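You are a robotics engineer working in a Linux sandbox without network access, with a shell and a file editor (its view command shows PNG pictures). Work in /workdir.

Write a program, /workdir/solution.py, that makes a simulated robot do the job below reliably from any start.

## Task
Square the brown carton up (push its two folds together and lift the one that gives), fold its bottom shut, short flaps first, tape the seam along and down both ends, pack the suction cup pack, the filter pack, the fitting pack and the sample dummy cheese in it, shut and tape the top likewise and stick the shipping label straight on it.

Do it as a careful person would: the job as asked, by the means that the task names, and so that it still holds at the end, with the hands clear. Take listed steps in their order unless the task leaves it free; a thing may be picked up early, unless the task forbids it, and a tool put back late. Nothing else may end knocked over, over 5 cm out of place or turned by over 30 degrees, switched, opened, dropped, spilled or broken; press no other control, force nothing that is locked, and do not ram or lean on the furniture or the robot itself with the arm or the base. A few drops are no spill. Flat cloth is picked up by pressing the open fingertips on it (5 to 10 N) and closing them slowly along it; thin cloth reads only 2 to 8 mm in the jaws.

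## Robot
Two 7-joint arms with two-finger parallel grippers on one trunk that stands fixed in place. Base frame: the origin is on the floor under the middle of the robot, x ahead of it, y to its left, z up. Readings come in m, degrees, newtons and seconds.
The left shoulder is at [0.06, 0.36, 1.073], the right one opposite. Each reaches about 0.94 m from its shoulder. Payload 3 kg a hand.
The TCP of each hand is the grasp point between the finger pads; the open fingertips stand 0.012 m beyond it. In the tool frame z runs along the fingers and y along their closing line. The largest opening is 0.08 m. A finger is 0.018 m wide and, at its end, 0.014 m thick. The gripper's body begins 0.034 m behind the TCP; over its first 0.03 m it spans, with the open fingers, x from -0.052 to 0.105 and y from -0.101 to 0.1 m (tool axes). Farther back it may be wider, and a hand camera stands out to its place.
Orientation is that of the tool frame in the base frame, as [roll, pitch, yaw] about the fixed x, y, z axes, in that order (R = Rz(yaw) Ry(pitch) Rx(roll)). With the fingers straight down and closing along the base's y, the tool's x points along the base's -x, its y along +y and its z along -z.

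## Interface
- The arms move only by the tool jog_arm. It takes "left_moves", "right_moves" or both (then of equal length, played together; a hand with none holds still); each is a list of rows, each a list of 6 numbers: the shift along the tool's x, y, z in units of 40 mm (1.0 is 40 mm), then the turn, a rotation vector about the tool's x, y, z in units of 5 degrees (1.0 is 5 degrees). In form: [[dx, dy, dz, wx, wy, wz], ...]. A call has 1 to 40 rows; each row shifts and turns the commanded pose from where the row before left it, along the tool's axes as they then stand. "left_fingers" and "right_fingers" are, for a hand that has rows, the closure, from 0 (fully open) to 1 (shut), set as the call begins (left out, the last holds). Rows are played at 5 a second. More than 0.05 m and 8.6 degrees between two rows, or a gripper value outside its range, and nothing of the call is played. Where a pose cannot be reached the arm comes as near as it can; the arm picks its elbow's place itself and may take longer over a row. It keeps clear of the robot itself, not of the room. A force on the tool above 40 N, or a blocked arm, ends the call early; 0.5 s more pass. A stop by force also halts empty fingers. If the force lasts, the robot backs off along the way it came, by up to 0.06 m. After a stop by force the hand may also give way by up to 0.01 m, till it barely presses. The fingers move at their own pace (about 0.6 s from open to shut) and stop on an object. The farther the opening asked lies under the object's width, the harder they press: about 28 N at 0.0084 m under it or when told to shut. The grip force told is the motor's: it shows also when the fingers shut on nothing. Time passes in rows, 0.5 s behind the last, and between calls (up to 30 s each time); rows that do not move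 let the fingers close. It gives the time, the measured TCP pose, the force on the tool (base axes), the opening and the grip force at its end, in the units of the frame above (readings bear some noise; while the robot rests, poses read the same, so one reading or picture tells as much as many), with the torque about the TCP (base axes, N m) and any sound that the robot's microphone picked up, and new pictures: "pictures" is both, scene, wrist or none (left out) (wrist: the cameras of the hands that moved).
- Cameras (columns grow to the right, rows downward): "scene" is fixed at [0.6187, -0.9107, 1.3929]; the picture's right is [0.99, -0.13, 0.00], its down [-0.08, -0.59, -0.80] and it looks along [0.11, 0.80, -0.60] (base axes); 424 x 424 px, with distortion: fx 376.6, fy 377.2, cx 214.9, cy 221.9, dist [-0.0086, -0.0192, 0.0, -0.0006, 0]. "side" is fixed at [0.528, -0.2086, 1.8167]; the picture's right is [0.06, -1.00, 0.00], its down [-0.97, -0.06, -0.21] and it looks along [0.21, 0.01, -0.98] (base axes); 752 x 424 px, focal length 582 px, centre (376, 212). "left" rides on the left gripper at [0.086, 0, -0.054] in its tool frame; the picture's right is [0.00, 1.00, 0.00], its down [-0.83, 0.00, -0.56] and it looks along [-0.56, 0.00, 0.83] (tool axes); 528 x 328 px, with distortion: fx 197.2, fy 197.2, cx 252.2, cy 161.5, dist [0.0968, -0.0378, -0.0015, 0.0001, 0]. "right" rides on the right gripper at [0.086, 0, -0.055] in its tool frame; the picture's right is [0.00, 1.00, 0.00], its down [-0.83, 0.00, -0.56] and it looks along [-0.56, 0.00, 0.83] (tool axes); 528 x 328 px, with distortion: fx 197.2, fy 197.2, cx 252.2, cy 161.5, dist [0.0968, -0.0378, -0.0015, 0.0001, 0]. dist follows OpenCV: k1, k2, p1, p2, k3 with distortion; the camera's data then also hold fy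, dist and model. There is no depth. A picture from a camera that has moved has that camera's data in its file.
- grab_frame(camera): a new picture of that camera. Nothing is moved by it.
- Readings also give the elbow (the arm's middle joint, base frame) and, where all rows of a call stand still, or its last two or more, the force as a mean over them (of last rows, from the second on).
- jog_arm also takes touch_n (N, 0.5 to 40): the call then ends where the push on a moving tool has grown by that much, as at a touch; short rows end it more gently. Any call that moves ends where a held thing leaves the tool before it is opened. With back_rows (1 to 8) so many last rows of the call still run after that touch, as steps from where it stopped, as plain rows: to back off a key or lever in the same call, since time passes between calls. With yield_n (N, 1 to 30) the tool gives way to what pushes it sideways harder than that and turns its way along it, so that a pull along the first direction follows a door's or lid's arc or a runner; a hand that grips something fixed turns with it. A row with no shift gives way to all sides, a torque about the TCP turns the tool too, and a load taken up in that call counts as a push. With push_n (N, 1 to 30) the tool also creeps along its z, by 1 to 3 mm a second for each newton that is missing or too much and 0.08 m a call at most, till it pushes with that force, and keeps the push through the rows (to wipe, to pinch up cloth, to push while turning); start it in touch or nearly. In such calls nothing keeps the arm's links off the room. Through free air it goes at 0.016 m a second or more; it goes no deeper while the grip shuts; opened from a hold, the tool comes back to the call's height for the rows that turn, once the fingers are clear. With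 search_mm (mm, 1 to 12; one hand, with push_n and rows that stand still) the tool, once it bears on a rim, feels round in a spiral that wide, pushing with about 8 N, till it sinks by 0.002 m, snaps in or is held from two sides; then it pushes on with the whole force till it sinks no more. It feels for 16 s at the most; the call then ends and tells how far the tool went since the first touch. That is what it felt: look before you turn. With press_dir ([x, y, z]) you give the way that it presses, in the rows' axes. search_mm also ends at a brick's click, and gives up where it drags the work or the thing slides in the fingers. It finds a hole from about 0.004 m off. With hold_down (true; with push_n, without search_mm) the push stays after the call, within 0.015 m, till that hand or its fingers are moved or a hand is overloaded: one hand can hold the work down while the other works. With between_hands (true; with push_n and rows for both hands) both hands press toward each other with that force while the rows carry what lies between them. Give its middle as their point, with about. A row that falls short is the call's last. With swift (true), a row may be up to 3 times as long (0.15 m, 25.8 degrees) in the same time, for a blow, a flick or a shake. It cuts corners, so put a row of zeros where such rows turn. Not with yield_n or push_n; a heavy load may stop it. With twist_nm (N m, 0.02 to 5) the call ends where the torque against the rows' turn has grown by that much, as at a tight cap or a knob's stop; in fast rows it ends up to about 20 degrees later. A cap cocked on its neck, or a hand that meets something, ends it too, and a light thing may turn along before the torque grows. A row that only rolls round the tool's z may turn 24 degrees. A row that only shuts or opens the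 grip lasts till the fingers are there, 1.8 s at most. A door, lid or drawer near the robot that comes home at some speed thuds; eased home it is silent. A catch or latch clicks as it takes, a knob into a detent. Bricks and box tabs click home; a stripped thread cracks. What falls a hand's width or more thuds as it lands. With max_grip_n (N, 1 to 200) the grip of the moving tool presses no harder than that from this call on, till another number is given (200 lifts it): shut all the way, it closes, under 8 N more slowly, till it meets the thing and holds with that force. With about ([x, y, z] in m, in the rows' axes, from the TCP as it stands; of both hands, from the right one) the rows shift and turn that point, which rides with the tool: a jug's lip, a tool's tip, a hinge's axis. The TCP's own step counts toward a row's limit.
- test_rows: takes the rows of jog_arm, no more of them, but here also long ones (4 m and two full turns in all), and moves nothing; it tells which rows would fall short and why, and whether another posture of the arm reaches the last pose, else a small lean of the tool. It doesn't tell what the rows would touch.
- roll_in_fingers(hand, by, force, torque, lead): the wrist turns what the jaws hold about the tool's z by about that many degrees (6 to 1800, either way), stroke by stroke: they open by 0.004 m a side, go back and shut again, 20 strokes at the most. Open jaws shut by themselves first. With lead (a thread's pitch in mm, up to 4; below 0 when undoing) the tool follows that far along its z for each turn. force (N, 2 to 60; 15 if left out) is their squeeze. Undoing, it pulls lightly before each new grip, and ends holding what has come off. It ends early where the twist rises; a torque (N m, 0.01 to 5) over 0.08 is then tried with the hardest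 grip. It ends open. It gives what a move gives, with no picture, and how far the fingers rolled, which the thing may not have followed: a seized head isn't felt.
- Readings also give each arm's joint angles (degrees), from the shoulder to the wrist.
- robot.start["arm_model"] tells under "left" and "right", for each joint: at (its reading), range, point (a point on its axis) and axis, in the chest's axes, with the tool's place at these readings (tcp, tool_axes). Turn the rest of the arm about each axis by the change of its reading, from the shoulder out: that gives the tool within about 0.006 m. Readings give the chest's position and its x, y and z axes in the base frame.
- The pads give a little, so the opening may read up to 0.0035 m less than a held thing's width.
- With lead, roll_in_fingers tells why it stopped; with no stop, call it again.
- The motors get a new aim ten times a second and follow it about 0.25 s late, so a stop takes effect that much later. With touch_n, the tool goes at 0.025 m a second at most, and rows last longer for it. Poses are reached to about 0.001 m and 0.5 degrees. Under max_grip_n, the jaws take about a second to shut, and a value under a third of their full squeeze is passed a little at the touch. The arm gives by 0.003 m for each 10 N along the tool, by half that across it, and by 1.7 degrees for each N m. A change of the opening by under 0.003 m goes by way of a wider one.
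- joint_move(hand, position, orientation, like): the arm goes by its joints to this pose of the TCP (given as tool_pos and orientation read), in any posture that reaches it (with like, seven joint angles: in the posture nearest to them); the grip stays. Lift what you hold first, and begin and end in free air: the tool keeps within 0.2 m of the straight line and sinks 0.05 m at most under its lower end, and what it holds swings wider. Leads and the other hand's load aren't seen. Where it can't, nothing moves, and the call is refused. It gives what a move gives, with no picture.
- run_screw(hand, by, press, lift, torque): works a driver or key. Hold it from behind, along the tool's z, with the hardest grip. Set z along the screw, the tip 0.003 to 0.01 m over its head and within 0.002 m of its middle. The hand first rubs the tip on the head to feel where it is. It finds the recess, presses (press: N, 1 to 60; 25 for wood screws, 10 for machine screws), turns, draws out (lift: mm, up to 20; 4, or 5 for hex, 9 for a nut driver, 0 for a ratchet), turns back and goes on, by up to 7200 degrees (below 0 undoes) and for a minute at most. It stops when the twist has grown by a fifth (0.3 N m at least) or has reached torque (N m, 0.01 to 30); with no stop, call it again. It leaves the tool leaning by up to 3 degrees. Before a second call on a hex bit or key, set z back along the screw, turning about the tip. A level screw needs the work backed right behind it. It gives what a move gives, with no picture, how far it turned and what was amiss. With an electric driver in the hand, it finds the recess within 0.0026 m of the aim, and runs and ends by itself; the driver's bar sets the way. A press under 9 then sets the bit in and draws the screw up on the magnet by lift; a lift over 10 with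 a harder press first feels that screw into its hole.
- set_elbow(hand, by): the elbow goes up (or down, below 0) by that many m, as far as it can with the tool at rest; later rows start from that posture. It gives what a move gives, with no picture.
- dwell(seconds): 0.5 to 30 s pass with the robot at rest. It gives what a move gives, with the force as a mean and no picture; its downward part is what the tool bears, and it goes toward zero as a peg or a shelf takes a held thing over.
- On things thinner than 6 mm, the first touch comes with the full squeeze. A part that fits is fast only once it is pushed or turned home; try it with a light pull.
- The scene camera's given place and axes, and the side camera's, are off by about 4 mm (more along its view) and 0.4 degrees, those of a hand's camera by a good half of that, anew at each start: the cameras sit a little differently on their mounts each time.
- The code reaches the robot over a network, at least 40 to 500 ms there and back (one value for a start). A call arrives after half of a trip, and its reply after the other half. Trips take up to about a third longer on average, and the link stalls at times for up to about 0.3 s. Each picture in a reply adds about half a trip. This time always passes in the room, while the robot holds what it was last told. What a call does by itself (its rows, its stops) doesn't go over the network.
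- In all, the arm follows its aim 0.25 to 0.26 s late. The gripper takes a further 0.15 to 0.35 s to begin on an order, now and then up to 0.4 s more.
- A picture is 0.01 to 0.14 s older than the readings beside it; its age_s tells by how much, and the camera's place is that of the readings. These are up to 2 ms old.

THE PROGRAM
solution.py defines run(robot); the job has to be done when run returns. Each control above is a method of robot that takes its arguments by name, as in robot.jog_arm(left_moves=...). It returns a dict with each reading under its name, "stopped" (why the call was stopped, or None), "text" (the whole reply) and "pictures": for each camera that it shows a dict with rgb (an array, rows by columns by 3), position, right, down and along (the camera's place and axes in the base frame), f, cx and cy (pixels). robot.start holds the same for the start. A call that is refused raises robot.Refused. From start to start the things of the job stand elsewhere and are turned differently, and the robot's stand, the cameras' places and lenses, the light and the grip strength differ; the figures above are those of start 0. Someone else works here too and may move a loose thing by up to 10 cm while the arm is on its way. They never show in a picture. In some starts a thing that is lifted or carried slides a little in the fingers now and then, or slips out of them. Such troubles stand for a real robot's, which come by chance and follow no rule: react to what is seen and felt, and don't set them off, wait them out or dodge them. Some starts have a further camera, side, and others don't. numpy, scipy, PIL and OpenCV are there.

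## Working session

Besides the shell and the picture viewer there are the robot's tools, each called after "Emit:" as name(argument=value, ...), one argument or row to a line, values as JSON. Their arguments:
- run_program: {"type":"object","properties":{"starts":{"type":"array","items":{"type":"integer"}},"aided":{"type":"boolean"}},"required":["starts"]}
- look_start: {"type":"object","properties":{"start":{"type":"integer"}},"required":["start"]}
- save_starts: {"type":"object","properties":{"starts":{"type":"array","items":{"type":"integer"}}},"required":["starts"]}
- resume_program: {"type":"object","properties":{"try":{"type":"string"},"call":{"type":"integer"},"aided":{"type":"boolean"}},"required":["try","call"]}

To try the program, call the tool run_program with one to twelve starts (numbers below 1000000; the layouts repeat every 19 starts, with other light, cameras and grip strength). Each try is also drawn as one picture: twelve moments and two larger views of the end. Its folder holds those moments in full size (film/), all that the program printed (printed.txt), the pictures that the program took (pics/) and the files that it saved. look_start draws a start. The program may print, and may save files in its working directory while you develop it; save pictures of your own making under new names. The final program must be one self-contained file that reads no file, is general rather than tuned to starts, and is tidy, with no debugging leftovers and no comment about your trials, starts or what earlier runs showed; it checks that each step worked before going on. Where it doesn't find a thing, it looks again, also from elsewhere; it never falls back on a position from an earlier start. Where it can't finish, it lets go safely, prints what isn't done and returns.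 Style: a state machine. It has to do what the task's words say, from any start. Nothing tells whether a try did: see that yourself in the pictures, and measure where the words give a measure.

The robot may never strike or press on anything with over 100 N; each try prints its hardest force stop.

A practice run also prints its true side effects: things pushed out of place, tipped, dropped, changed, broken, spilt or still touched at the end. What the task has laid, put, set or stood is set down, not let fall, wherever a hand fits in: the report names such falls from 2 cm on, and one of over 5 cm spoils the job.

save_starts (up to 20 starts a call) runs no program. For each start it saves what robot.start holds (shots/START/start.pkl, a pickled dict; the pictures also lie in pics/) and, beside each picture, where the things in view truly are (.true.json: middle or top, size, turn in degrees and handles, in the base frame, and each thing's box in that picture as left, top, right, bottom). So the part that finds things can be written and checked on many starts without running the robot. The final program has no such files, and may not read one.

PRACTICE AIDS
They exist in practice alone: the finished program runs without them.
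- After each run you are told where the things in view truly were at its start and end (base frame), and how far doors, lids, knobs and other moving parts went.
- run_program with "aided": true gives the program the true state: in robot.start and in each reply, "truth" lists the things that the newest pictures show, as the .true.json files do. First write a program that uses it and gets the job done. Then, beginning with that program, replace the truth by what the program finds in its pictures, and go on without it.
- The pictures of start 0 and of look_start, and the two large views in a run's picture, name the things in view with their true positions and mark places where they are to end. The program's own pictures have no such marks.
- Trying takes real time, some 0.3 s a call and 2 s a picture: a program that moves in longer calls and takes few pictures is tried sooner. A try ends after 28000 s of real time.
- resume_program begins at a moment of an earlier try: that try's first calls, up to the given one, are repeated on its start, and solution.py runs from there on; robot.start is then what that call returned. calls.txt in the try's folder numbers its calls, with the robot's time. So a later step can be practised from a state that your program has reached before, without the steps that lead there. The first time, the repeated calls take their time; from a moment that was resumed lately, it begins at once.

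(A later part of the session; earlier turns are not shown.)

```bash
cd /workdir && cat src/p5_plan.py; cat src/p4_box.py
```

```text
# ---------------------------------------------------------------- planning room for the work

class Solid(NamedTuple):
    """An upright block that stands for something which the hands must keep off."""
    place: Place
    half: tuple
    top: float

    def gap(self, points):
        beside, above = self.place.outside(points, self.half), np.asarray(points)[..., 2] - self.top
        return np.hypot(np.maximum(beside, 0), np.maximum(above, 0)) + np.minimum(np.maximum(beside, above), 0)

    def corners(self, floor):
        spans = [(-half, half) for half in self.half]
        return [at_height(self.place.at(a, b), z) for a, b, z in product(*spans, (floor, self.top))]


def block(place, a, b, top):
    """A solid that spans the ranges a and b in the axes of place."""
    return Solid(Place(place.at(np.mean(a), np.mean(b)), place.yaw), (np.ptp(a) / 2, np.ptp(b) / 2), top)


def footprint(place, a, b, pitch=0.01):
    """Points that cover the ranges a and b in the axes of place."""
    along, across = (np.linspace(*r, int(np.ceil(np.ptp(r) / pitch)) + 1) for r in (a, b))
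    return (place.p + along[:, None, None] * place.along + across[None, :, None] * place.across).reshape(-1, 3)


def hand_points(pose, opening):
    """Points on the fingers, the gripper's body, its camera and the wrist."""
    finger = ((0.0, TIP), (0.014, TIP), (0.016, -0.01), (0.033, -0.034))
    points = [(x, s * (opening / 2 + y), z) for x in (-0.009, 0.009) for s in (1, -1) for y, z in finger]
    points += [(x, y, z) for x in (-0.032, 0.032) for y in np.linspace(-0.101, 0.101, 9) for z in (-0.034, -0.09)]
    points += [(x, y, z) for x in (-0.052, 0.06, 0.085, 0.105) for y in (-0.024, 0.024) for z in (-0.035, -0.07)]
    points += [(0.05 * cos(k), 0.05 * sin(k), z) for k in range(0, 360, 60) for z in (-0.13, -0.19)]
    return pose.p[..., None, :] + np.array(points) @ np.swapaxes(pose.R, -1, -2)


class Grip(NamedTuple):
    """A way to hold an item: pinched at this width or, with no width, pressed on from above to be slid."""
    hand: str
    pose: Pose
    width: float

    @property
    def opening(self):
        return min(self.width + 0.022, OPENING) if self.width else 0.004

    @property
    def closure(self):
        return 1 - self.opening / OPENING

    def moved(self, old, new):
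        """The same grip on the item when it lies at new instead of old."""
        return self._replace(pose=self.pose.turned(rot(Z, wrap(new.yaw - old.yaw, 180)), old.p).shifted(new.p - old.p))


class Site:
    """What is known of the table: its outline, what stands on it and where there is room."""

    MIDDLE, HALF, PITCH = (0.8, -0.25), (0.4, 0.8), 0.005
    SHEET = ((-0.18, 0.18), (-0.124, 0.124))

    def __init__(self, arms, table, shots, items, carton, gun, label):
        self.arms, self.table = arms, table
        self.items, self.carton, self.gun, self.label = items, carton, gun, label
        self.grid = level_grid((*self.MIDDLE, table), self.HALF, self.PITCH)
        wood = (np.max([s.sample(s.map("wood"), self.grid) for s in shots], axis=0) > 0.4).astype(np.uint8)
        wood = cv2.morphologyEx(wood, cv2.MORPH_OPEN, np.ones((3, 3), np.uint8))
        _, labels, stats, _ = cv2.connectedComponentsWithStats(wood)
        top = np.zeros_like(wood)
        outline = cv2.convexHull(cv2.findNonZero((labels == 1 + stats[1:, cv2.CC_STAT_AREA].argmax()).astype(np.uint8)))
        cv2.fillConvexPoly(top, outline, 1)
        self.inset = self._distance(top)
        middle = np.abs(self.grid[:, 0, 1] + 0.2) < 0.15
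        self.edge = float(np.median(self.grid[0, top[middle].argmax(axis=1), 0]))
        strange = (wood == 0) & (self.grid[..., 0] > self.edge + 0.25)
        for solid in self.fixed() + self.loose():
            strange &= solid.place.outside(self.grid, solid.half) > 0.035
        strange = cv2.morphologyEx(strange.astype(np.uint8), cv2.MORPH_OPEN, np.ones((7, 7), np.uint8))
        self.from_strange = self._distance(1 - strange) - self._distance(strange)

    def _distance(self, mask):
        return self.PITCH * cv2.distanceTransform(mask.astype(np.uint8), cv2.DIST_L2, 5)

    def _lookup(self, image, points):
        cell = np.round((np.asarray(points)[..., :2] - self.grid[0, 0, :2]) / self.PITCH).astype(int)
        return image[np.clip(cell[..., 1], 0, image.shape[0] - 1), np.clip(cell[..., 0], 0, image.shape[1] - 1)]

    def fixed(self):
        """The label feeder and, unless it has fallen somewhere, the tape gun."""
        parts = [(self.label, (-0.036, 0.088), (-0.062, 0.062), 0.077), (self.label, (-0.058, 0), (-0.039, 0.039), 0.077),
                 (self.gun, (-0.062, 0.08), (-0.013, 0.013), 0.045), (self.gun, (0.078, 0.178), (-0.028, 0.082), 0.06),
                 (self.gun, (0.17, 0.25), (-0.048, 0.02), 0.06)]
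        return [block(place, a, b, self.table + height) for place, a, b, height in parts if place]

    def loose(self, but=None):
        return [Solid(place, item.half, self.table + item.size[2]) for item, place in self.items.items() if item != but]

    def supposing(self, items):
        """The same site with just these items on it."""
        other = copy(self)
        other.items = items
        return other

    def shut_in(self, item, box):
        """Whether no hand could pinch this item beside the open carton when its turn comes."""
        left = {other: place for other, place in self.items.items() if ITEMS.index(other) >= ITEMS.index(item)}
        return not self.supposing(left).pinches(item, self.open_box(box))

    def open_box(self, box):
        """The upright carton with its long flaps spread."""
        return [block(box, (-0.11, 0.11), (-0.146, 0.146), self.table + 0.145),
                block(box, (-0.11, 0.11), (-0.08, 0.08), self.table + 0.175)]

    def sheet(self):
        return [block(self.carton, *self.SHEET, self.table + 0.013)]

    def gap(self, points, solids):
        """How far these points are from the solids and from whatever else stands at the back of the table."""
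        points = np.asarray(points)
        strange = self._lookup(self.from_strange, points) + 0.4 * np.maximum(points[..., 2] - self.table - 0.03, 0)
        return np.min([strange] + [solid.gap(points) for solid in solids], axis=0)

    def crowding(self, points, margin):
        return float(np.sum(np.maximum(margin - self.gap(points, self.fixed()), 0) ** 2)) * 1e4

    def room(self, hand, poses, opening, solids):
        """The hand's clearance in each of these poses; below 0 also where the arm can't reach it from above."""
        reached = np.minimum(self.arms.slack(hand, poses), self.arms.slack(hand, poses.up(0.09))) > 0
        reached &= self.arms.roll_margin(hand, poses) > 14
        points = hand_points(Pose(poses.p[reached], poses.R[reached]), opening)
        gaps = np.minimum(self.gap(points, self.fixed() + solids), 4 * (points[..., 2] - self.table - 0.002))
        room = np.full(len(reached), -1.0)
        room[reached] = gaps.min(axis=-1, initial=1.0) - 0.005
        return room

    def work_spot(self):
        """Where the carton is to stand, its seam pointing at the robot."""
        def cost(box):
            points = np.vstack([footprint(box, (-0.11, 0.11), (-0.15, 0.15)),
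                                footprint(box, (-0.12, 0.08), (0.15, 0.2)),
                                footprint(box, (-0.11, 0.11), (-0.2, -0.15)),
                                footprint(box, (0.11, 0.17), (-0.06, 0.08))]) + 0.03 * Z
            return self.crowding(points, 0.015) + 400 * (2 * (box.p[0] - 0.695) ** 2 + (box.p[1] + 0.21) ** 2)
        near = max(0.68, self.edge + 0.1)
        return min((Place(np.array([x, y, self.table]), 0.0) for x in near + np.arange(0, 0.031, 0.005)
                    for y in np.arange(-0.25, -0.169, 0.005)), key=cost)

    def squaring_spot(self):
        """Where the flat carton is to lie so that each hand can get at one of its folds."""
        def cost(sheet):
            points = np.vstack([footprint(sheet, *self.SHEET),
                                footprint(sheet, (-0.23, -0.18), (-0.1, 0.1)) + 0.045 * Z,
                                footprint(sheet, (-0.31, -0.23), (-0.025, 0.025)) + 0.045 * Z,
                                footprint(sheet, (0.18, 0.225), (-0.05, 0.05)),
                                footprint(sheet, (0.18, 0.275), (-0.1, 0.1)) + 0.035 * Z])
            slack = self.arms.slack("left", pointing(sheet.at(-0.175), sheet.along, 90))
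            return (self.crowding(points, 0.012) + 1e5 * max(0.012 - slack, 0) ** 2
                    + 200 * (2 * (sheet.p[0] - 0.66) ** 2 + (sheet.p[1] + 0.28) ** 2))
        near = max(0.635, self.edge + 0.055)
        return min((Place(np.array([x, y, self.table]), -90.0) for x in near + np.arange(0, 0.061, 0.01)
                    for y in np.arange(-0.36, -0.199, 0.01)), key=cost)

    def slide_route(self, goal):
        """Places through which the flat carton slides to goal without brushing anything."""
        def route(aside, turned):
            via = Place((self.carton.p + goal.p) / 2 + aside, self.carton.yaw + turned * (goal.yaw - self.carton.yaw))
            return [Place(a.p + f * (b.p - a.p), a.yaw + f * (b.yaw - a.yaw))
                    for a, b in ((self.carton, via), (via, goal)) for f in np.linspace(0.2, 1, 5)]

        def cost(places):
            length = sum(norm(b.p - a.p) for a, b in zip([self.carton] + places, places))
            over_edge = sum(max(self.edge + 0.05 - place.p[0], 0) for place in places)
            swept = sum(self.crowding(footprint(place, *self.SHEET, 0.015), 0.012) for place in places)
            return swept + 200 * over_edge + 10 * length + abs(places[4].yaw - (self.carton.yaw + goal.yaw) / 2) / 200
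        shifts = np.arange(-0.06, 0.061, 0.03)
        return min((route(x * X + y * Y, turned) for x in shifts for y in shifts for turned in (0, 0.5, 1)), key=cost)

    def work_zone(self, box, sheet):
        """The part of the table that squaring, standing up and shutting the carton need."""
        tall = self.table + 1
        return [block(box, (-0.2, 0.2), (-0.2, 0.165), tall),
                block(sheet, (-0.195, 0.2), (-0.135, 0.135), tall),
                block(sheet, (-0.225, 0.0), (-0.065, 0.065), tall),
                block(sheet, (-0.2, 0.0), (-0.3, -0.1), tall)]

    def _ranked(self, options, solids):
        """The grips that fit out of these (cost, grip), best first."""
        ranked = []
        for hand, opening in sorted({(grip.hand, grip.opening) for _, grip in options}):
            group = [(cost, grip) for cost, grip in options if (grip.hand, grip.opening) == (hand, opening)]
            poses = stack([grip.pose for _, grip in group])
            rooms, margins = self.room(hand, poses, opening, solids), self.arms.roll_margin(hand, poses)
            ranked += [(cost - 1500 * min(room, 0.012) - 0.05 * min(margin, 90), grip)
                       for (cost, grip), room, margin in zip(group, rooms, margins) if room > 0]
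        return [grip for _, grip in sorted(ranked, key=lambda pair: pair[0])]

    def pinches(self, item, solids):
        """Ways for either hand to pinch an item where it lies."""
        place, options = self.items[item], []
        if item.on_end:
            return []
        for turn in range(0, 360, 20) if item.round else (0, 180) if item.size[0] > 0.065 else (0, 180, 90, 270):
            lengthwise = not item.round and turn % 180 == 90
            way = heading(place.yaw + turn)
            for lean in (0, 10, -10, 18, -18, -26, -34, -42):
                for depth in (0.02, 0.013):
                    for aside in (0,) if item.round or lengthwise else (0, 0.012, -0.012):
                        pose = pointing(place.at(0, 0, item.size[2] - depth) + aside * way, way, 90 - lean)
                        cost = abs(lean) + 25 * lengthwise + 600 * abs(aside) - 800 * depth
                        options += [(cost, Grip(hand, pose, item.size[0 if lengthwise else 1])) for hand in HANDS]
        return self._ranked(options, self.loose(item) + solids)

    def presses(self, top, solids, hands=HANDS, leans=(12, 22, 32)):
        """Ways for these hands to set a corner of their fingertips on this point of a thing's top."""
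        options = []
        for lean, toward in [(0, 0), *product(leans, range(0, 360, 30))]:
            for spin in range(0, 360, 30):
                R = rot(heading(toward), lean) @ frame(-Z, heading(spin))
                corner = np.array([*(-np.clip(10 * R[2, :2], -1, 1) * (0.009, 0.016)), TIP])
                options += [(lean, Grip(hand, Pose(top - R @ corner, R), 0.0)) for hand in hands]
        return self._ranked(options, solids)

    def _packing_poses(self, item, spots, yaws):
        """For each place of an item the upright poses that pinch it across, as packing needs them."""
        turns = np.arange(0, 360, 30) if item.round else np.array([0, 180])
        ways = np.radians(np.asarray(yaws, float)[:, None] + turns)
        ways = np.stack([np.cos(ways), np.sin(ways), 0 * ways], axis=-1)
        points = np.asarray(spots)[:, None] - item.aside * ways + (item.size[2] - item.depth + TIP) * Z
        R = np.stack([-ways, np.cross(Z, ways), 0 * ways - Z], axis=-1)
        return Pose(points.reshape(-1, 3), R.reshape(-1, 3, 3))

    def packing_grip(self, item, box):
        place = self.items[item]
        if item.on_end:
            return None
        options = [(0, Grip("right", Pose(p, R), item.size[1]))
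                   for p, R in zip(*self._packing_poses(item, [place.p], [place.yaw]))]
        return next(iter(self._ranked(options, self.loose(item) + self.open_box(box))), None)

    def _free_places(self, item, keep_off, turns):
        """Middles and turns with which the item would lie on the table, clear of all else; and its room there."""
        place = self.items[item]
        spots = level_grid((0.72, 0.12, self.table), (0.18, 0.24), 0.012).reshape(-1, 3)
        spots = spots[self._lookup(self.inset, spots) > item.half[1]]
        found = []
        for turn in turns:
            rims = spots[:, None] + footprint(Place(0 * X, place.yaw + turn), *item.spans, 0.025)
            room = np.minimum(self.gap(rims, self.fixed() + self.loose(item)), self._lookup(self.inset, rims))
            free = np.minimum(room - 0.014, np.min([solid.gap(rims) for solid in keep_off], axis=0)).min(axis=1) > 0
            found.append((spots[free], np.full(free.sum(), turn), room.min(axis=1)[free]))
        return [np.concatenate(part) for part in zip(*found)]

    def carry(self, item, box, keep_off, solids, to_pack):
        """A pinch and a new place for an item: near, and if need be or can be ready for packing."""
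        place, others = self.items[item], self.loose(item)
        spots, turns, rooms = self._free_places(item, keep_off, range(-82, 83, 15))
        if not len(spots):
            return None
        poses = self._packing_poses(item, spots, place.yaw + turns)
        opening = Grip("right", None, item.size[1]).opening
        ready = np.minimum(self.room("right", poses, opening, others + self.open_box(box)) - 0.004,
                           self.arms.slack("right", poses.up(0.09)) - 0.006).reshape(len(spots), -1).max(axis=1)
        costs = (np.linalg.norm(spots - place.p, axis=1) + np.abs(turns) / 3000 - 4 * np.minimum(rooms, 0.04)
                 + np.where(ready > 0, -10 * np.minimum(ready, 0.015), 0.4 + 2 * np.maximum(0.08 - spots[:, 1], 0)))
        order = [i for i in np.argsort(costs) if ready[i] > 0 or not to_pack]
        spins = Rotation.from_rotvec(np.radians(turns)[:, None] * Z).as_matrix()
        grips = self.pinches(item, solids)
        for part in (order[:300], order[300:2500]):
            for grip in [g for hand in HANDS for g in [g for g in grips if g.hand == hand][:24:4]] if part else []:
                ends = Pose(spots[part] + spins[part] @ (grip.pose.p - place.p), spins[part] @ grip.pose.R)
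                fits = self.room(grip.hand, ends, grip.opening, others + solids) > 0
                if fits.any():
                    best = part[fits.argmax()]
                    return grip, Place(spots[best], place.yaw + turns[best])
        return None

    def low_way(self, item, grip, goal, solids):
        """Whether an item can be carried straight to goal, just above the other items."""
        old, others = self.items[item], self.loose(item) + solids
        turn = wrap(goal.yaw - old.yaw, 180)
        places = [Place(old.p + f * (goal.p - old.p), old.yaw + f * turn) for f in np.linspace(0, 1, 12)]
        poses = stack([grip.moved(old, place).pose.up(LIFT) for place in places])
        under = np.vstack([footprint(place, *item.spans) for place in places]) + LIFT * Z
        clear = self.gap(under, self.fixed() + others).min() > 0.008
        return clear and self.room(grip.hand, poses, grip.opening, others).min() > 0

    def slide(self, item, keep_off, solids, anyhow=True):
        """A press and a new place for an item that no pinch can take away: one where a pinch can, or else roomier."""
        place, others = self.items[item], self.fixed() + self.loose(item) + keep_off
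        rim = footprint(place, *item.spans, 0.012)
        least = min(self.gap(rim, others).min() - 0.002, 0.008)
        options = []
        for step in [length * heading(k) for length in (0.05, 0.08, 0.11, 0.14) for k in range(0, 360, 15)]:
            clear = all(self.gap(rim + f * step, others).min() > least for f in np.linspace(0.125, 1, 8))
            if clear and self._lookup(self.inset, rim + step).min() > 0.02:
                room = min(self.gap(rim + step + 0.05 * Z, others).min(), self.gap(rim + step, others).min() + 0.03)
                after = self.supposing({**self.items, item: Place(place.p + step, place.yaw)})
                freed = bool(after.pinches(item, solids))
                if freed or anyhow:
                    options.append((norm(place.p + step - (0.68, 0.1, self.table)) - 2 * min(room, 0.08) - freed, step))
        grips = self.presses(place.at(0, 0, item.size[2]), self.loose(item) + solids)[:40]
        for _, step in sorted(options, key=lambda option: option[0]):
            for grip in grips:
                way = stack([grip.pose.shifted(f * step) for f in (0.33, 0.67, 1)])
                if self.room(grip.hand, way, grip.opening, self.loose(item) + solids).min() > 0:
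                    return grip, Place(place.p + step, place.yaw)
        return None

    def gun_push(self, pose, gun, face, goal, solids):
        """A press on a fallen gun, and the hand's way that tips it off its edge or slides it into the open; or None."""
        def handy(spot):
            place = Place(spot - 0.09 * gun.along, gun.yaw)
            on_table = self._lookup(self.inset, [place.at(0.03), place.at(0.17)]).min() > 0.04
            return on_table and self.gun_turn(place, face or 1, goal, solids, 0.012)

        def room_to_fall(way):
            spot = at_height(pose.p + 0.1 * way, self.table)
            return min(self.gap(spot, solids), self._lookup(self.inset, spot), 0.05) - 0.05 * norm(spot - goal)

        spots = sorted(level_grid(goal, (0.12, 0.09), 0.03).reshape(-1, 3), key=lambda spot: norm(spot - goal))
        step = next(filter(handy, spots), goal) - gun.at(0.09)
        slide = [f * step[1] * Y + max(3 * f - 2, 0) * step[0] * X for f in np.linspace(0, 1, 7)]
        tip = np.outer(np.linspace(0, 0.1, 7), max((-pose.R[:, 2], pose.R[:, 2]), key=room_to_fall))
        roll, roller = pose.p - 0.007 * abs(face) * pose.R[:, 1], pose.p + pose.R @ GunModel.ROLLER
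        options = [(roll + 0.03 * Z, slide), (roller + 0.03 * Z, slide)]
        for top, shifts in options if face else [(roll + 0.054 * Z, tip), (roller + 0.012 * Z, slide)]:
            for grip in self.presses(top, solids, ["right"], (12, 22, 32, 44)):
                way = [grip.pose.shifted(shift) for shift in shifts]
                if self.room("right", stack(way), grip.opening, solids).min() > 0:
                    return grip, way
        return None

    def gun_turn(self, gun, face, goal, solids, spare=0.0):
        """A pinch at the end of a fallen gun's handle, the gun's place at goal with its hub up, and the hand there."""
        def pinch(place, tilt, camera):
            axes = frame(place.along * sin(tilt) - Z * cos(tilt), camera * place.along)
            return Pose(place.at(-0.041, 0, 0.024), axes)

        head = block(gun, (0.05, 0.25), (-0.085, 0.085), self.table + 0.06)
        for yaw, camera, tilt in product((0, -25), (-face, face), (12, 26, 0, -15)):
            place = Place(goal - 0.09 * heading(yaw), yaw)
            start, end = pinch(gun, tilt, camera), pinch(place, 15, camera * face)
            room = self.room("right", stack([start]), 0.05, solids + [head]), self.room("right", stack([end]), 0.05, solids)
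            if np.min(room) > spare and self.arms.slack("right", start) > spare:
                return Grip("right", start, 0.024), place, end
        return None

    def label_grip(self, hand):
        """The pose that pinches the label's overhanging edge from the front."""
        way = self.label.along
        return Pose(self.label.at(-0.054, 0, 0.084), frame(way * cos(38) - Z * sin(38), SIDE[hand] * self.label.across))

    def label_plan(self, box, spare):
        """The hand that fetches the label, and where the shut carton must stand so that both hands get at it."""
        for shift in np.arange(0, 0.34, 0.02):
            moved = Place(box.p + shift * Y, box.yaw)
            solid = block(moved, (-0.11, 0.11), (-0.08, 0.08), box.p[2] + 0.003)
            for hand in HANDS:
                pose, presser = self.label_grip(hand), OTHER[hand]
                way = stack([pose, pose.shifted(-0.04 * self.label.along), pose.up(0.06)])
                if (self.arms.slack(hand, way).min() > 0.003 and solid.gap(hand_points(way, 0.04)).min() > 0.008
                        and self.arms.slack(presser, on_label(label_place(moved), presser, 0.042, 0.025)) > spare):
                    return hand, moved
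        raise Setback("no hand can get at the label")


# ---------------------------------------------------------------- finding the standing carton

class Edge(NamedTuple):
    """A pair of level edges of the carton: along its seam or not, how far off its middle, and above its rim."""
    lengthwise: bool
    offset: float
    height: float

    def points(self, yaw, skew):
        along, across = heading(yaw)[:2], heading(yaw + 90 + skew)[:2]
        run, aside = (0.098 * along, across) if self.lengthwise else (0.068 * across, along)
        return np.vstack([np.linspace(-1, 1, 15)[:, None] * run + side * self.offset * aside for side in (1, -1)])

    def contrast(self, shot, grid, yaw, skew):
        """How much each point of a level grid, raised to this edge's height, looks like such an edge."""
        view = cv2.GaussianBlur(np.log(shot.sample(shot.colour, grid + self.height * Z) + 8), (0, 0), 0.9)
        normal = heading(yaw + 90 if self.lengthwise else yaw + skew)
        slope = sum(cv2.Sobel(view, cv2.CV_32F, *order) * float(part) for order, part in zip(((1, 0), (0, 1)), normal))
        slope = np.sqrt(np.mean(slope ** 2, axis=2)) / 8
        seen = cv2.erode(shot.sample(shot.seen, grid + self.height * Z), np.ones((7, 7), np.uint8))
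        return slope / (slope + 0.03) * seen


# What shows of the carton from above, by the state of the flaps that are uppermost.
RIM_EDGES = (Edge(True, 0.0775, 0.001), Edge(False, 0.107, 0.0))
OUTLINES = {"up": (Edge(True, 0.0765, 0.076), Edge(False, 0.1065, 0.072)),
            "spread": (Edge(True, 0.075, 0.0), Edge(False, 0.1065, 0.072)),
            "folding": RIM_EDGES, "ajar": (*RIM_EDGES, Edge(True, 0.0235, 0.0545)),
            "shut": (*RIM_EDGES, Edge(True, 0.0, 0.002)), "taped": RIM_EDGES}


def find_box(shot, box, skew, flaps, reach):
    """The carton within reach of where it was, and by how much it is out of square; the place holds the score."""
    edges, half = OUTLINES[flaps], round(0.17 + reach, 3)
    grid = level_grid(box.p, (half, half), 0.001)
    maps = [edge.contrast(shot, grid, box.yaw, skew) for edge in edges]
    best = 0.0, np.zeros(2), box.yaw, skew
    for span, step, turns, turn, blur in ((reach, 0.004, 3 + int(40 * reach), 2.5, 3.0), (0.005, 0.001, 3, 0.8, 1.8),
                                          (0.0012, 0.0004, 3, 0.25, 1.5)):
        blurred = [cv2.GaussianBlur(image, (0, 0), blur) for image in maps]
        shifts = level_grid((*best[1], 0), (span, span), step).reshape(-1, 3)[:, :2]
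        doubt = 0.08 * np.linalg.norm(shifts, axis=1) / reach
        steps, found = turn * np.arange(-turns, turns + 1), []
        for yaw in best[2] + steps:
            for shear in best[3] + 1.6 * steps if flaps == "up" else [skew]:
                cells = [(1000 * (shifts[:, None] + edge.points(yaw, shear) + half)).astype(np.float32) for edge in edges]
                score = np.mean([cv2.remap(image, cell, None, cv2.INTER_LINEAR).mean(axis=1)
                                 for image, cell in zip(blurred, cells)], axis=0)
                i = np.argmax(score - doubt)
                found.append((score[i] - doubt[i], shifts[i], yaw, shear, score[i]))
        best = max(found, key=lambda option: option[0])
    _, shift, yaw, shear, score = best
    return Place(box.p + (*shift, 0), float(yaw), float(score)), float(shear)


def tape_contrast(shot, box, stations):
    """How much deeper than the card beside it the seam's colour is at each of these places (along, up)."""
    rgb = shot.sample(shot.colour, [[box.at(a, b, h) for b in np.linspace(-0.05, 0.05, 21)] for a, h in stations]) + 4
    depth = np.log(rgb[..., 0] / rgb[..., 2])
    return depth[:, 8:13].mean(axis=1) - depth[:, [0, 1, 2, -3, -2, -1]].mean(axis=1)
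```

```bash
cd /workdir && cat l.sh; cat src/dev0.py | sed -n 1,48p; grep -n "STATE" runs/064_start91/log.txt | head -30
```

```text
#!/bin/bash
./lg.sh $1 "${2:-STATE}" ${3:-150} | sed -e 's/truth \[[^]]*\]//' | grep -v '^PRINT Not done'; grep -o ">>.*out of reach.*" $(ls -d runs/$1* | tail -1)/log.txt | cut -c1-300

# ======== dev shim
import builtins, pickle, base64, time as _time, traceback
_LOG=open('log.txt','w')
np.set_printoptions(precision=4, suppress=True, linewidth=200)
def log(*a,**k): builtins.print(*a,**k,file=_LOG,flush=True)
def print(*a,**k): builtins.print(*a,**k); log('PRINT',*a,**k)
TRUTH={}
class Spy:
    def __init__(s,r):
        s.r=r; s.start=r.start; s.Refused=r.Refused; s.n=0; s.fresh={}; s.note(r.start); s.pic=0
    def note(s,o):
        t=o.get('truth')
        if t:
            s.fresh={x['name']:x for x in (t['things'] if isinstance(t,dict) else t)}; TRUTH.update(s.fresh)
    def __getattr__(s,name):
        f=getattr(s.r,name)
        def call(**k):
            s.n+=1
            try: o=f(**k)
            except s.r.Refused as e:
                log('#',s.n+BASE,name,'REFUSED',e); raise
            s.note(o)
            if name=='grab_frame':
                p=dict(o['pictures'][k['camera']]); p['truth']=s.fresh if o.get('truth') else {}
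                p['rgb']=cv2.imencode('.png',np.ascontiguousarray(p['rgb']))[1]
                p['caller']=[f.name for f in traceback.extract_stack()[-6:-1]]
                h=k['camera']
                if h in HANDS and getattr(s,'job',None):
                    p['tool']=tuple(s.job.arms.pose(h)); p['extra']={'box':s.job.box and tuple(s.job.box),'state':s.state}
                    if h in s.job.mount: p['mount']=s.job.mount[h]; p['wood']=s.job.wood[h]
                pickle.dump(p,open('shot_%03d_%s.pkl'%(s.n+BASE,k['camera']),'wb'))
                log('#',s.n+BASE,'look',k['camera'],p['caller'][-3:-1]); return o
            if 'time' not in o: return o
            hs=[h for h in HANDS if h+'_moves' in k or k.get('hand')==h] or HANDS
            who=[f for f in traceback.extract_stack()[:-1] if f.name not in ('move','go','grip','press','swing_to','call')][-1]
            out=f"# {s.n+BASE} {who.name}:{who.lineno} t={o['time']:.0f}"
            for h in hs:
                out+=' %s[%.3f %.3f %.3f] F[%.1f %.1f %.1f] w%.4f g%.0f q[%s]'%(h[0].upper(),*o[h+'_tool_pos'],*o[h+'_contact_force'],o[h+'_grip_width'],o[h+'_grasp_force'],' '.join('%.0f'%q for q in o[h+'_joint angles']))
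            for l in o['text'].split('\n'):
                if l.startswith('heard') or 'out of reach' in l: out+=' >>'+l[:200]
            if o['stopped']: out+=' STOP '+('touch' if 'as was asked' in o['stopped'] else o['stopped'][:150])
            log(out); return o
        return call
BASE=0
def angles(arms,cam='scene'):
    arms.robot.fresh={}; arms.robot.grab_frame(camera=cam); new=arms.robot.fresh; c=new.get('brown carton',{})
    log('    truth',c.get('centre'),c.get('yaw'),c.get('tilt'),*sorted(''.join(w[0] for w in k.split()[2:4])+'='+str(round(v['now'])) for k,v in new.items() if 'now' in v))
1:STATE survey call 0 t=0 06:55:28
24:STATE clear_room call 13 t=28 06:56:11
39:STATE clear_room call 25 t=56 06:56:53
40:STATE lay_straight call 25 t=56 06:56:54
50:STATE lay_straight call 33 t=80 06:57:32
54:STATE square_up call 35 t=82 06:57:37
62:STATE stand_up call 42 t=113 06:58:26
71:STATE true_up call 50 t=142 06:59:16
87:STATE true_up call 62 t=190 07:00:44
93:STATE spread_flaps call 65 t=198 07:00:59
98:STATE fold_short_flaps call 69 t=214 07:01:20
113:STATE fold_left_flap call 82 t=253 07:02:16
125:STATE see_again call 92 t=285 07:02:59
132:STATE spread_flaps call 94 t=288 07:03:03
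143:STATE see_again call 103 t=319 07:03:40
150:STATE spread_flaps call 105 t=322 07:03:47
161:STATE see_again call 114 t=351 07:04:26
168:STATE spread_flaps call 116 t=355 07:04:33
179:STATE see_again call 125 t=386 07:05:11
185:STATE spread_flaps call 128 t=392 07:05:19
```

```bash
cd /workdir && awk '/STATE.*fold_left_flap/{c++} c==1' runs/064_start91/log.txt | head -16 | cut -c1-260; echo; awk '/STATE.*fold_left_flap/{c++} c==1' runs/064_start98/log.txt | head -26 | cut -c1-260; echo;  awk '/STATE.*fold_left_flap/{c++} c==1' runs/064_start92/log.txt | head -26 | cut -c1-260
```

```text
STATE fold_left_flap call 82 t=253 07:02:16
# 83 travel:1320 t=257 L[0.706 -0.034 0.934] F[-0.3 0.0 -0.2] w0.0243 g0 q[-10 49 46 93 11 32 -78] R[0.696 -0.253 0.979] F[0.7 0.5 -1.0] w0.0796 g0 q[-22 26 35 102 -18 57 -71]
# 84 fold_left_flap:1725 t=261 R[0.693 -0.252 0.915] F[-1.8 -1.5 4.8] w0.0799 g1 q[-21 31 34 105 -23 51 -68]
# 85 fold_down:1745 t=264 L[0.712 -0.136 0.972] F[0.4 2.4 -1.0] w0.0244 g0 q[-1 58 49 79 13 31 -76]
# 86 fold_down:1746 t=268 L[0.716 -0.164 0.951] F[0.3 2.7 2.6] w0.0243 g0 q[4 62 47 72 12 31 -76] STOP touch
PRINT fold_left_flap: the left flap doesn't fold down
# 87 open_and_rise:1303 t=270 R[0.694 -0.257 0.916] F[0.0 -1.7 2.5] w0.0796 g0 q[-22 31 34 105 -22 51 -69]
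# 88 open_and_rise:1305 t=271 R[0.694 -0.256 0.970] F[0.8 -1.1 0.5] w0.0797 g0 q[-23 27 37 103 -18 56 -71]
# 89 travel:1320 t=275 R[0.662 -0.601 1.082] F[-0.1 0.4 0.1] w0.0797 g0 q[-32 29 16 76 -12 91 -16]
# 90 open_and_rise:1303 t=278 L[0.716 -0.166 0.953] F[-0.6 -0.5 0.7] w0.0445 g0 q[4 62 48 72 12 31 -76]
# 91 open_and_rise:1305 t=280 L[0.714 -0.133 0.986] F[0.8 -0.7 0.4] w0.0445 g0 q[-2 56 50 79 13 32 -76]
# 92 travel:1320 t=285 L[0.664 0.179 1.083] F[0.3 0.4 -0.1] w0.0445 g0 q[1 25 18 82 -3 89 19]
STATE see_again call 92 t=285 07:02:59
# 93 travel:1320 t=288 R[0.697 -0.209 1.092] F[0.0 -0.5 0.0] w0.0797 g0 q[-5 32 24 71 -8 94 18]
# 94 look right ['see_box', 'look_from']
    truebox [ 0.6915 -0.254   0.9117] yaw 2.0 skew -0.6 | [0.693, -0.331, 0.864] yaw 2.0 tilt 90 bb=5 bt=-1 bw=91 fb=-54 lb=62 lt=0 lw=89 rb=64 rt=0

STATE fold_left_flap call 105 t=294 07:03:01
# 106 travel:1320 t=299 L[0.717 -0.037 0.933] F[-0.9 0.4 0.2] w0.0243 g0 q[-8 51 44 87 11 36 -79] R[0.694 -0.254 0.981] F[-0.6 0.0 1.0] w0.0799 g0 q[-18 24 30 103 -14 57 -72]
# 107 fold_left_flap:1725 t=302 R[0.694 -0.255 0.917] F[0.7 0.9 3.9] w0.0799 g0 q[-16 29 28 105 -17 49 -70]
# 108 fold_down:1745 t=306 L[0.713 -0.138 0.971] F[1.1 2.2 -0.4] w0.0244 g0 q[-0 58 49 77 13 34 -78]
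# 109 fold_down:1746 t=309 L[0.713 -0.174 0.933] F[1.6 2.7 5.2] w0.0243 g0 q[6 65 47 69 11 32 -77]
# 110 fold_left_flap:1729 t=311 R[0.694 -0.256 0.996] F[0.4 -0.3 -0.2] w0.0799 g0 q[-17 23 30 102 -13 58 -72]
STATE fold_right_flap call 110 t=311 07:03:21
# 111 fold_right_flap:1736 t=313 R[0.734 -0.386 0.933] F[-0.4 0.8 0.8] w0.0799 g0 q[-42 43 38 91 18 62 -110]
# 112 fold_down:1745 t=316 R[0.735 -0.283 0.972] F[0.5 -2.0 1.3] w0.0235 g0 q[-41 42 45 95 27 59 -108]
# 113 fold_down:1746 t=320 R[0.735 -0.247 0.931] F[0.1 -5.2 6.0] w0.0235 g0 q[-37 46 45 96 27 53 -109]
# 114 fold_right_flap:1740 t=323 L[0.712 -0.139 1.032] F[0.3 0.4 -0.3] w0.0242 g0 q[-1 53 50 76 13 38 -74]
STATE hold_flaps call 114 t=323 07:03:42
# 115 hold_flaps:1756 t=326 L[0.606 -0.189 1.014] F[0.0 -1.0 -0.4] w0.0562 g0 q[59 35 -13 84 -21 43 63]
# 116 hold_flaps:1757 t=329 L[0.605 -0.212 0.944] F[0.0 3.5 18.0] w0.0553 g0 q[60 43 -14 82 -22 37 67]
# 117 hold_flaps:1758 t=332 L[0.604 -0.212 0.943] F[-0.4 3.4 14.8] w0.0554 g0 q[60 43 -14 82 -22 37 67]
PRINT hold_flaps: the long flaps don't go down level
# 118 open_and_rise:1303 t=335 R[0.736 -0.248 0.928] F[4.8 -2.8 -1.9] w0.0434 g0 q[-37 46 45 96 27 53 -110]
# 119 open_and_rise:1305 t=337 R[0.734 -0.276 0.969] F[0.1 -0.2 -0.2] w0.0436 g0 q[-40 42 46 95 27 58 -109]
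# 120 travel:1320 t=341 R[0.662 -0.601 1.084] F[0.3 0.5 0.2] w0.0436 g0 q[-30 29 13 75 -11 92 -16]
# 121 open_and_rise:1303 t=343 L[0.604 -0.213 0.935] F[0.8 -1.2 14.6] w0.0735 g0 q[59 44 -13 81 -22 39 66]
# 122 open_and_rise:1305 t=345 L[0.584 -0.212 0.975] F[-0.1 0.3 -0.4] w0.0754 g0 q[61 38 -14 85 -23 41 67]
# 123 travel:1320 t=348 L[0.661 0.182 1.080] F[0.4 0.4 -0.4] w0.0754 g0 q[24 24 -11 83 8 88 12]
STATE see_again call 123 t=348 07:04:18
# 124 travel:1320 t=351 R[0.696 -0.214 1.094] F[0.0 -0.1 0.0] w0.0797 g0 q[-3 31 22 71 -6 94 18]
# 125 look right ['see_box', 'look_from']
    truebox [ 0.673  -0.157   0.9119] yaw 12.0 skew -2.6 | [0.685, -0.233, 0.864] yaw 12.0 tilt 90 bb=38 bw=93 fb=-22 ft=2 lb=82 lw=87 rb=88 rt=0 rw=87

STATE fold_left_flap call 112 t=290 07:03:33
# 113 travel:1320 t=294 L[0.710 -0.038 0.937] F[-0.6 -0.4 -0.1] w0.0244 g0 q[-14 54 52 90 -1 34 -71] R[0.694 -0.254 0.980] F[0.5 0.5 0.5] w0.0798 g0 q[-12 23 24 103 -11 56 -74]
# 114 fold_left_flap:1725 t=297 R[0.691 -0.254 0.917] F[-0.8 -0.7 4.4] w0.0798 g0 q[-11 28 22 106 -14 48 -72]
# 115 fold_down:1745 t=300 L[0.710 -0.136 0.971] F[0.1 1.4 1.9] w0.0244 g0 q[-5 62 56 79 1 32 -71]
# 116 fold_down:1746 t=304 L[0.712 -0.171 0.931] F[-1.0 0.6 6.6] w0.0244 g0 q[2 68 54 71 0 31 -72]
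# 117 fold_left_flap:1729 t=305 R[0.691 -0.256 0.996] F[0.7 0.0 0.9] w0.0798 g0 q[-12 21 24 103 -10 58 -74]
STATE fold_right_flap call 117 t=305 07:03:56
# 118 fold_right_flap:1736 t=307 R[0.733 -0.381 0.934] F[-0.1 -0.1 0.1] w0.0798 g0 q[-37 41 32 91 24 64 -113]
# 119 fold_down:1745 t=310 R[0.732 -0.283 0.972] F[-0.4 -2.8 -0.6] w0.0243 g0 q[-36 39 39 95 33 61 -112]
# 120 fold_down:1746 t=314 R[0.732 -0.247 0.931] F[-1.2 -1.3 5.2] w0.0242 g0 q[-33 43 39 96 33 55 -113]
# 121 fold_right_flap:1740 t=316 L[0.711 -0.134 1.030] F[-0.2 0.2 -0.1] w0.0243 g0 q[-6 57 57 78 2 36 -68]
STATE hold_flaps call 121 t=316 07:04:18
# 122 hold_flaps:1756 t=320 L[0.603 -0.189 1.014] F[-0.4 0.7 0.8] w0.0563 g0 q[53 34 -6 85 -28 44 67]
# 123 hold_flaps:1757 t=322 L[0.604 -0.210 0.933] F[0.6 1.3 3.3] w0.0565 g1 q[54 44 -6 81 -29 40 70]
# 124 hold_flaps:1758 t=325 L[0.604 -0.211 0.928] F[1.7 0.2 15.2] w0.0564 g0 q[54 44 -7 81 -29 39 71]
# 125 hold_flaps:1763 t=328 R[0.732 -0.208 1.063] F[0.0 -0.1 0.7] w0.0797 g0 q[2 30 19 79 -24 79 -65]
# 126 look right ['g', 'hold_flaps']
    truebox [ 0.6875 -0.207   0.9119] yaw 1.0 skew -2.3 | [0.686, -0.284, 0.864] yaw 1.0 tilt 90 bb=90 bt=0 bw=92 fb=90 ft=1 lb=90 lt=0 lw=88 rb=90
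    box [ 0.6882 -0.2064  0.9119] yaw 1.1 skew 0.8 score 0.58 shut 0.018
STATE take_gun call 126 t=328 07:04:42
# 127 travel:1320 t=333 R[0.702 -0.702 0.991] F[0.4 0.6 1.1] w0.0797 g0 q[-24 51 -4 51 -4 92 -27]
# 128 look right ['see_gun', 'look_from']
    find gun (array([ 0.6681, -0.731 ,  0.7399]), np.float64(22.6), 0.87) ([[0.667, -0.732, 0.769]], 23.0)
# 129 travel_down:1502 t=336 R[0.694 -0.721 0.801] F[-0.4 0.9 1.2] w0.0554 g0 q[-44 49 14 92 16 29 -71]
# 130 reach_in:1344 t=339 R[0.693 -0.721 0.768] F[0.1 0.7 0.1] w0.0554 g0 q[-44 53 15 90 16 26 -72]
# 131 take_gun:1785 t=341 R[0.692 -0.721 0.769] F[1.6 0.6 1.7] w0.0219 g24 q[-44 53 15 90 16 27 -73]
```

```bash
cd /workdir && for r in 063_start119 055_start93; do echo == $r; grep -n "slipped out\|PRINT" runs/$r/log.txt | head -5; n=$(grep -n "slipped out\|PRINT tape_far" runs/$r/log.txt | head -1 | cut -d: -f1); sed -n "$((n-32)),$((n+1))p" runs/$r/log.txt | sed 's/ q\[[^]]*\]//g' | cut -c1-170; done
```

```text
== 063_start119
220:PRINT return_gun: stopped in row 20 (right hand): the held thing left the tool; the commanded pose is now the measured one
374:PRINT fetch_gun: the right hand can't get at the fallen tape gun
392:PRINT fetch_gun: the right hand can't get at the fallen tape gun
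410:PRINT fetch_gun: the right hand can't get at the fallen tape gun
428:PRINT fetch_gun: the right hand can't get at the fallen tape gun
== 055_start93
112:PRINT take_gun: stopped in row 8 (right hand): the held thing left the tool; the commanded pose is now the measured one
148:PRINT tape_far_half: stopped in row 9 (right hand): the held thing left the tool; the commanded pose is now the measured one
163:PRINT cut_tape: the tape gun's roller has missed the carton
167:PRINT cut_tape: the tape gun's roller has missed the carton
171:PRINT cut_tape: the tape gun's roller has missed the carton
STATE take_gun call 85 t=259 03:42:39
# 86 travel:1196 t=262 R[0.759 -0.544 0.986] F[0.5 -0.2 0.5] w0.0800 g0
# 87 look right ['see_gun', 'look_from']
    find gun (array([ 0.7364, -0.5722,  0.7401]), np.float64(30.5), 0.73) None
# 88 travel_down:1361 t=266 R[0.760 -0.558 0.801] F[-0.6 -0.7 -0.1] w0.0558 g0
# 89 reach_in:1220 t=268 R[0.758 -0.558 0.769] F[0.2 -0.5 0.6] w0.0558 g0
# 90 take_gun:1636 t=270 R[0.759 -0.558 0.770] F[0.7 -0.8 0.4] w0.0221 g40
# 91 take_gun:1639 t=274 R[0.758 -0.559 0.878] F[0.0 -0.7 -4.6] w0.0221 g41
STATE aim_gun call 91 t=274 03:43:00
# 92 aim_gun:1684 t=282 R[0.818 -0.221 1.153] F[0.0 -0.7 -4.3] w0.0221 g41
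# 93 look left ['g', 'aim_gun']
    roller -0.0625 tilt 41.0 None
# 94 aim_gun:1690 t=285 R[0.817 -0.222 1.155] F[0.3 0.5 -3.9] w0.0221 g41
# 95 look left ['g', 'aim_gun']
    roller -0.009500000000000001 tilt 23.866094643217007 None
# 96 aim_gun:1690 t=287 R[0.817 -0.221 1.154] F[0.5 -0.3 -3.7] w0.0221 g40
# 97 look left ['g', 'aim_gun']
    roller 0.0015 tilt 21.26174102898599 None
# 98 aim_gun:1695 t=290 R[0.845 -0.220 1.075] F[0.1 0.2 -3.9] w0.0221 g41
# 99 roller_touch:1675 t=292 R[0.831 -0.221 1.076] F[1.3 -1.1 -3.8] w0.0221 g40 >>heard: rip STOP touch
    rollerplace 0.1217 -0.0475
STATE tape_far_half call 99 t=292 03:43:37
    rollerplace 0.1205 -0.0475
# 100 roll_on_end:1714 t=294 R[0.828 -0.220 1.076] F[2.9 -0.3 -3.8] w0.0221 g41
# 101 roll_on_end:1714 t=295 R[0.825 -0.221 1.077] F[4.5 -0.2 -3.9] w0.0221 g41
# 102 roll_on_end:1714 t=297 R[0.823 -0.222 1.077] F[6.4 0.2 -4.1] w0.0221 g41
# 103 roll_on_end:1714 t=299 R[0.824 -0.222 1.086] F[5.7 0.9 -4.3] w0.0221 g42
# 104 roll_on_end:1714 t=301 R[0.823 -0.222 1.096] F[4.8 -0.4 -4.3] w0.0221 g41 >>heard: rip
# 105 roll_on_end:1714 t=303 R[0.822 -0.222 1.106] F[5.4 0.4 -5.4] w0.0221 g41
# 106 roll_on_end:1714 t=305 R[0.822 -0.222 1.117] F[6.1 -0.3 -4.7] w0.0221 g41 >>heard: rip
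# 107 tape_far_half:1732 t=306 R[0.817 -0.219 1.117] F[0.2 0.0 -3.8] w0.0221 g41
# 108 tape_far_half:1735 t=309 R[0.799 -0.220 1.139] F[-0.6 0.4 -0.2] w0.0000 g22 >>heard: snap, thud STOP stopped in row 9 (right hand): the held thing left the tool; th
PRINT tape_far_half: stopped in row 9 (right hand): the held thing left the tool; the commanded pose is now the measured one
STATE shift_hold call 108 t=309 03:44:04sed: invalid option -- '3'
Usage: sed [OPTION]... {script-only-if-no-other-script} [input-file]...

  -n, --quiet, --silent
                 suppress automatic printing of pattern space
      --debug
                 annotate program execution
  -e script, --expression=script
                 add the script to the commands to be executed
  -f script-file, --file=script-file
                 add the contents of script-file to the commands to be executed
  --follow-symlinks
                 follow symlinks when processing in place
  -i[SUFFIX], --in-place[=SUFFIX]
                 edit files in place (makes backup if SUFFIX supplied)
  -l N, --line-length=N
                 specify the desired line-wrap length for the 'l' command
  --posix
                 disable all GNU extensions.
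  -E, -r, --regexp-extended
                 use extended regular expressions in the script
                 (for portability use POSIX -E).
  -s, --separate
                 consider files as separate rather than as a single,
                 continuous long stream.
      --sandbox
                 operate in sandbox mode (disable e/r/w commands).
  -u, --unbuffered
                 load minimal amounts of data from the input files and flush
                 the output buffers more often
  -z, --null-data
                 separate lines by NUL characters
      --help     display this help and exit
      --version  output version information and exit

If no -e, --expression, -f, or --file option is given, then the first
non-option argument is taken as the sed script to interpret.  All
remaining arguments are names of input files; if no input files are
specified, then the standard input is read.

GNU sed home page: <https://www.gnu.org/software/sed/>.
General help using GNU software: <https://www.gnu.org/gethelp/>.
```

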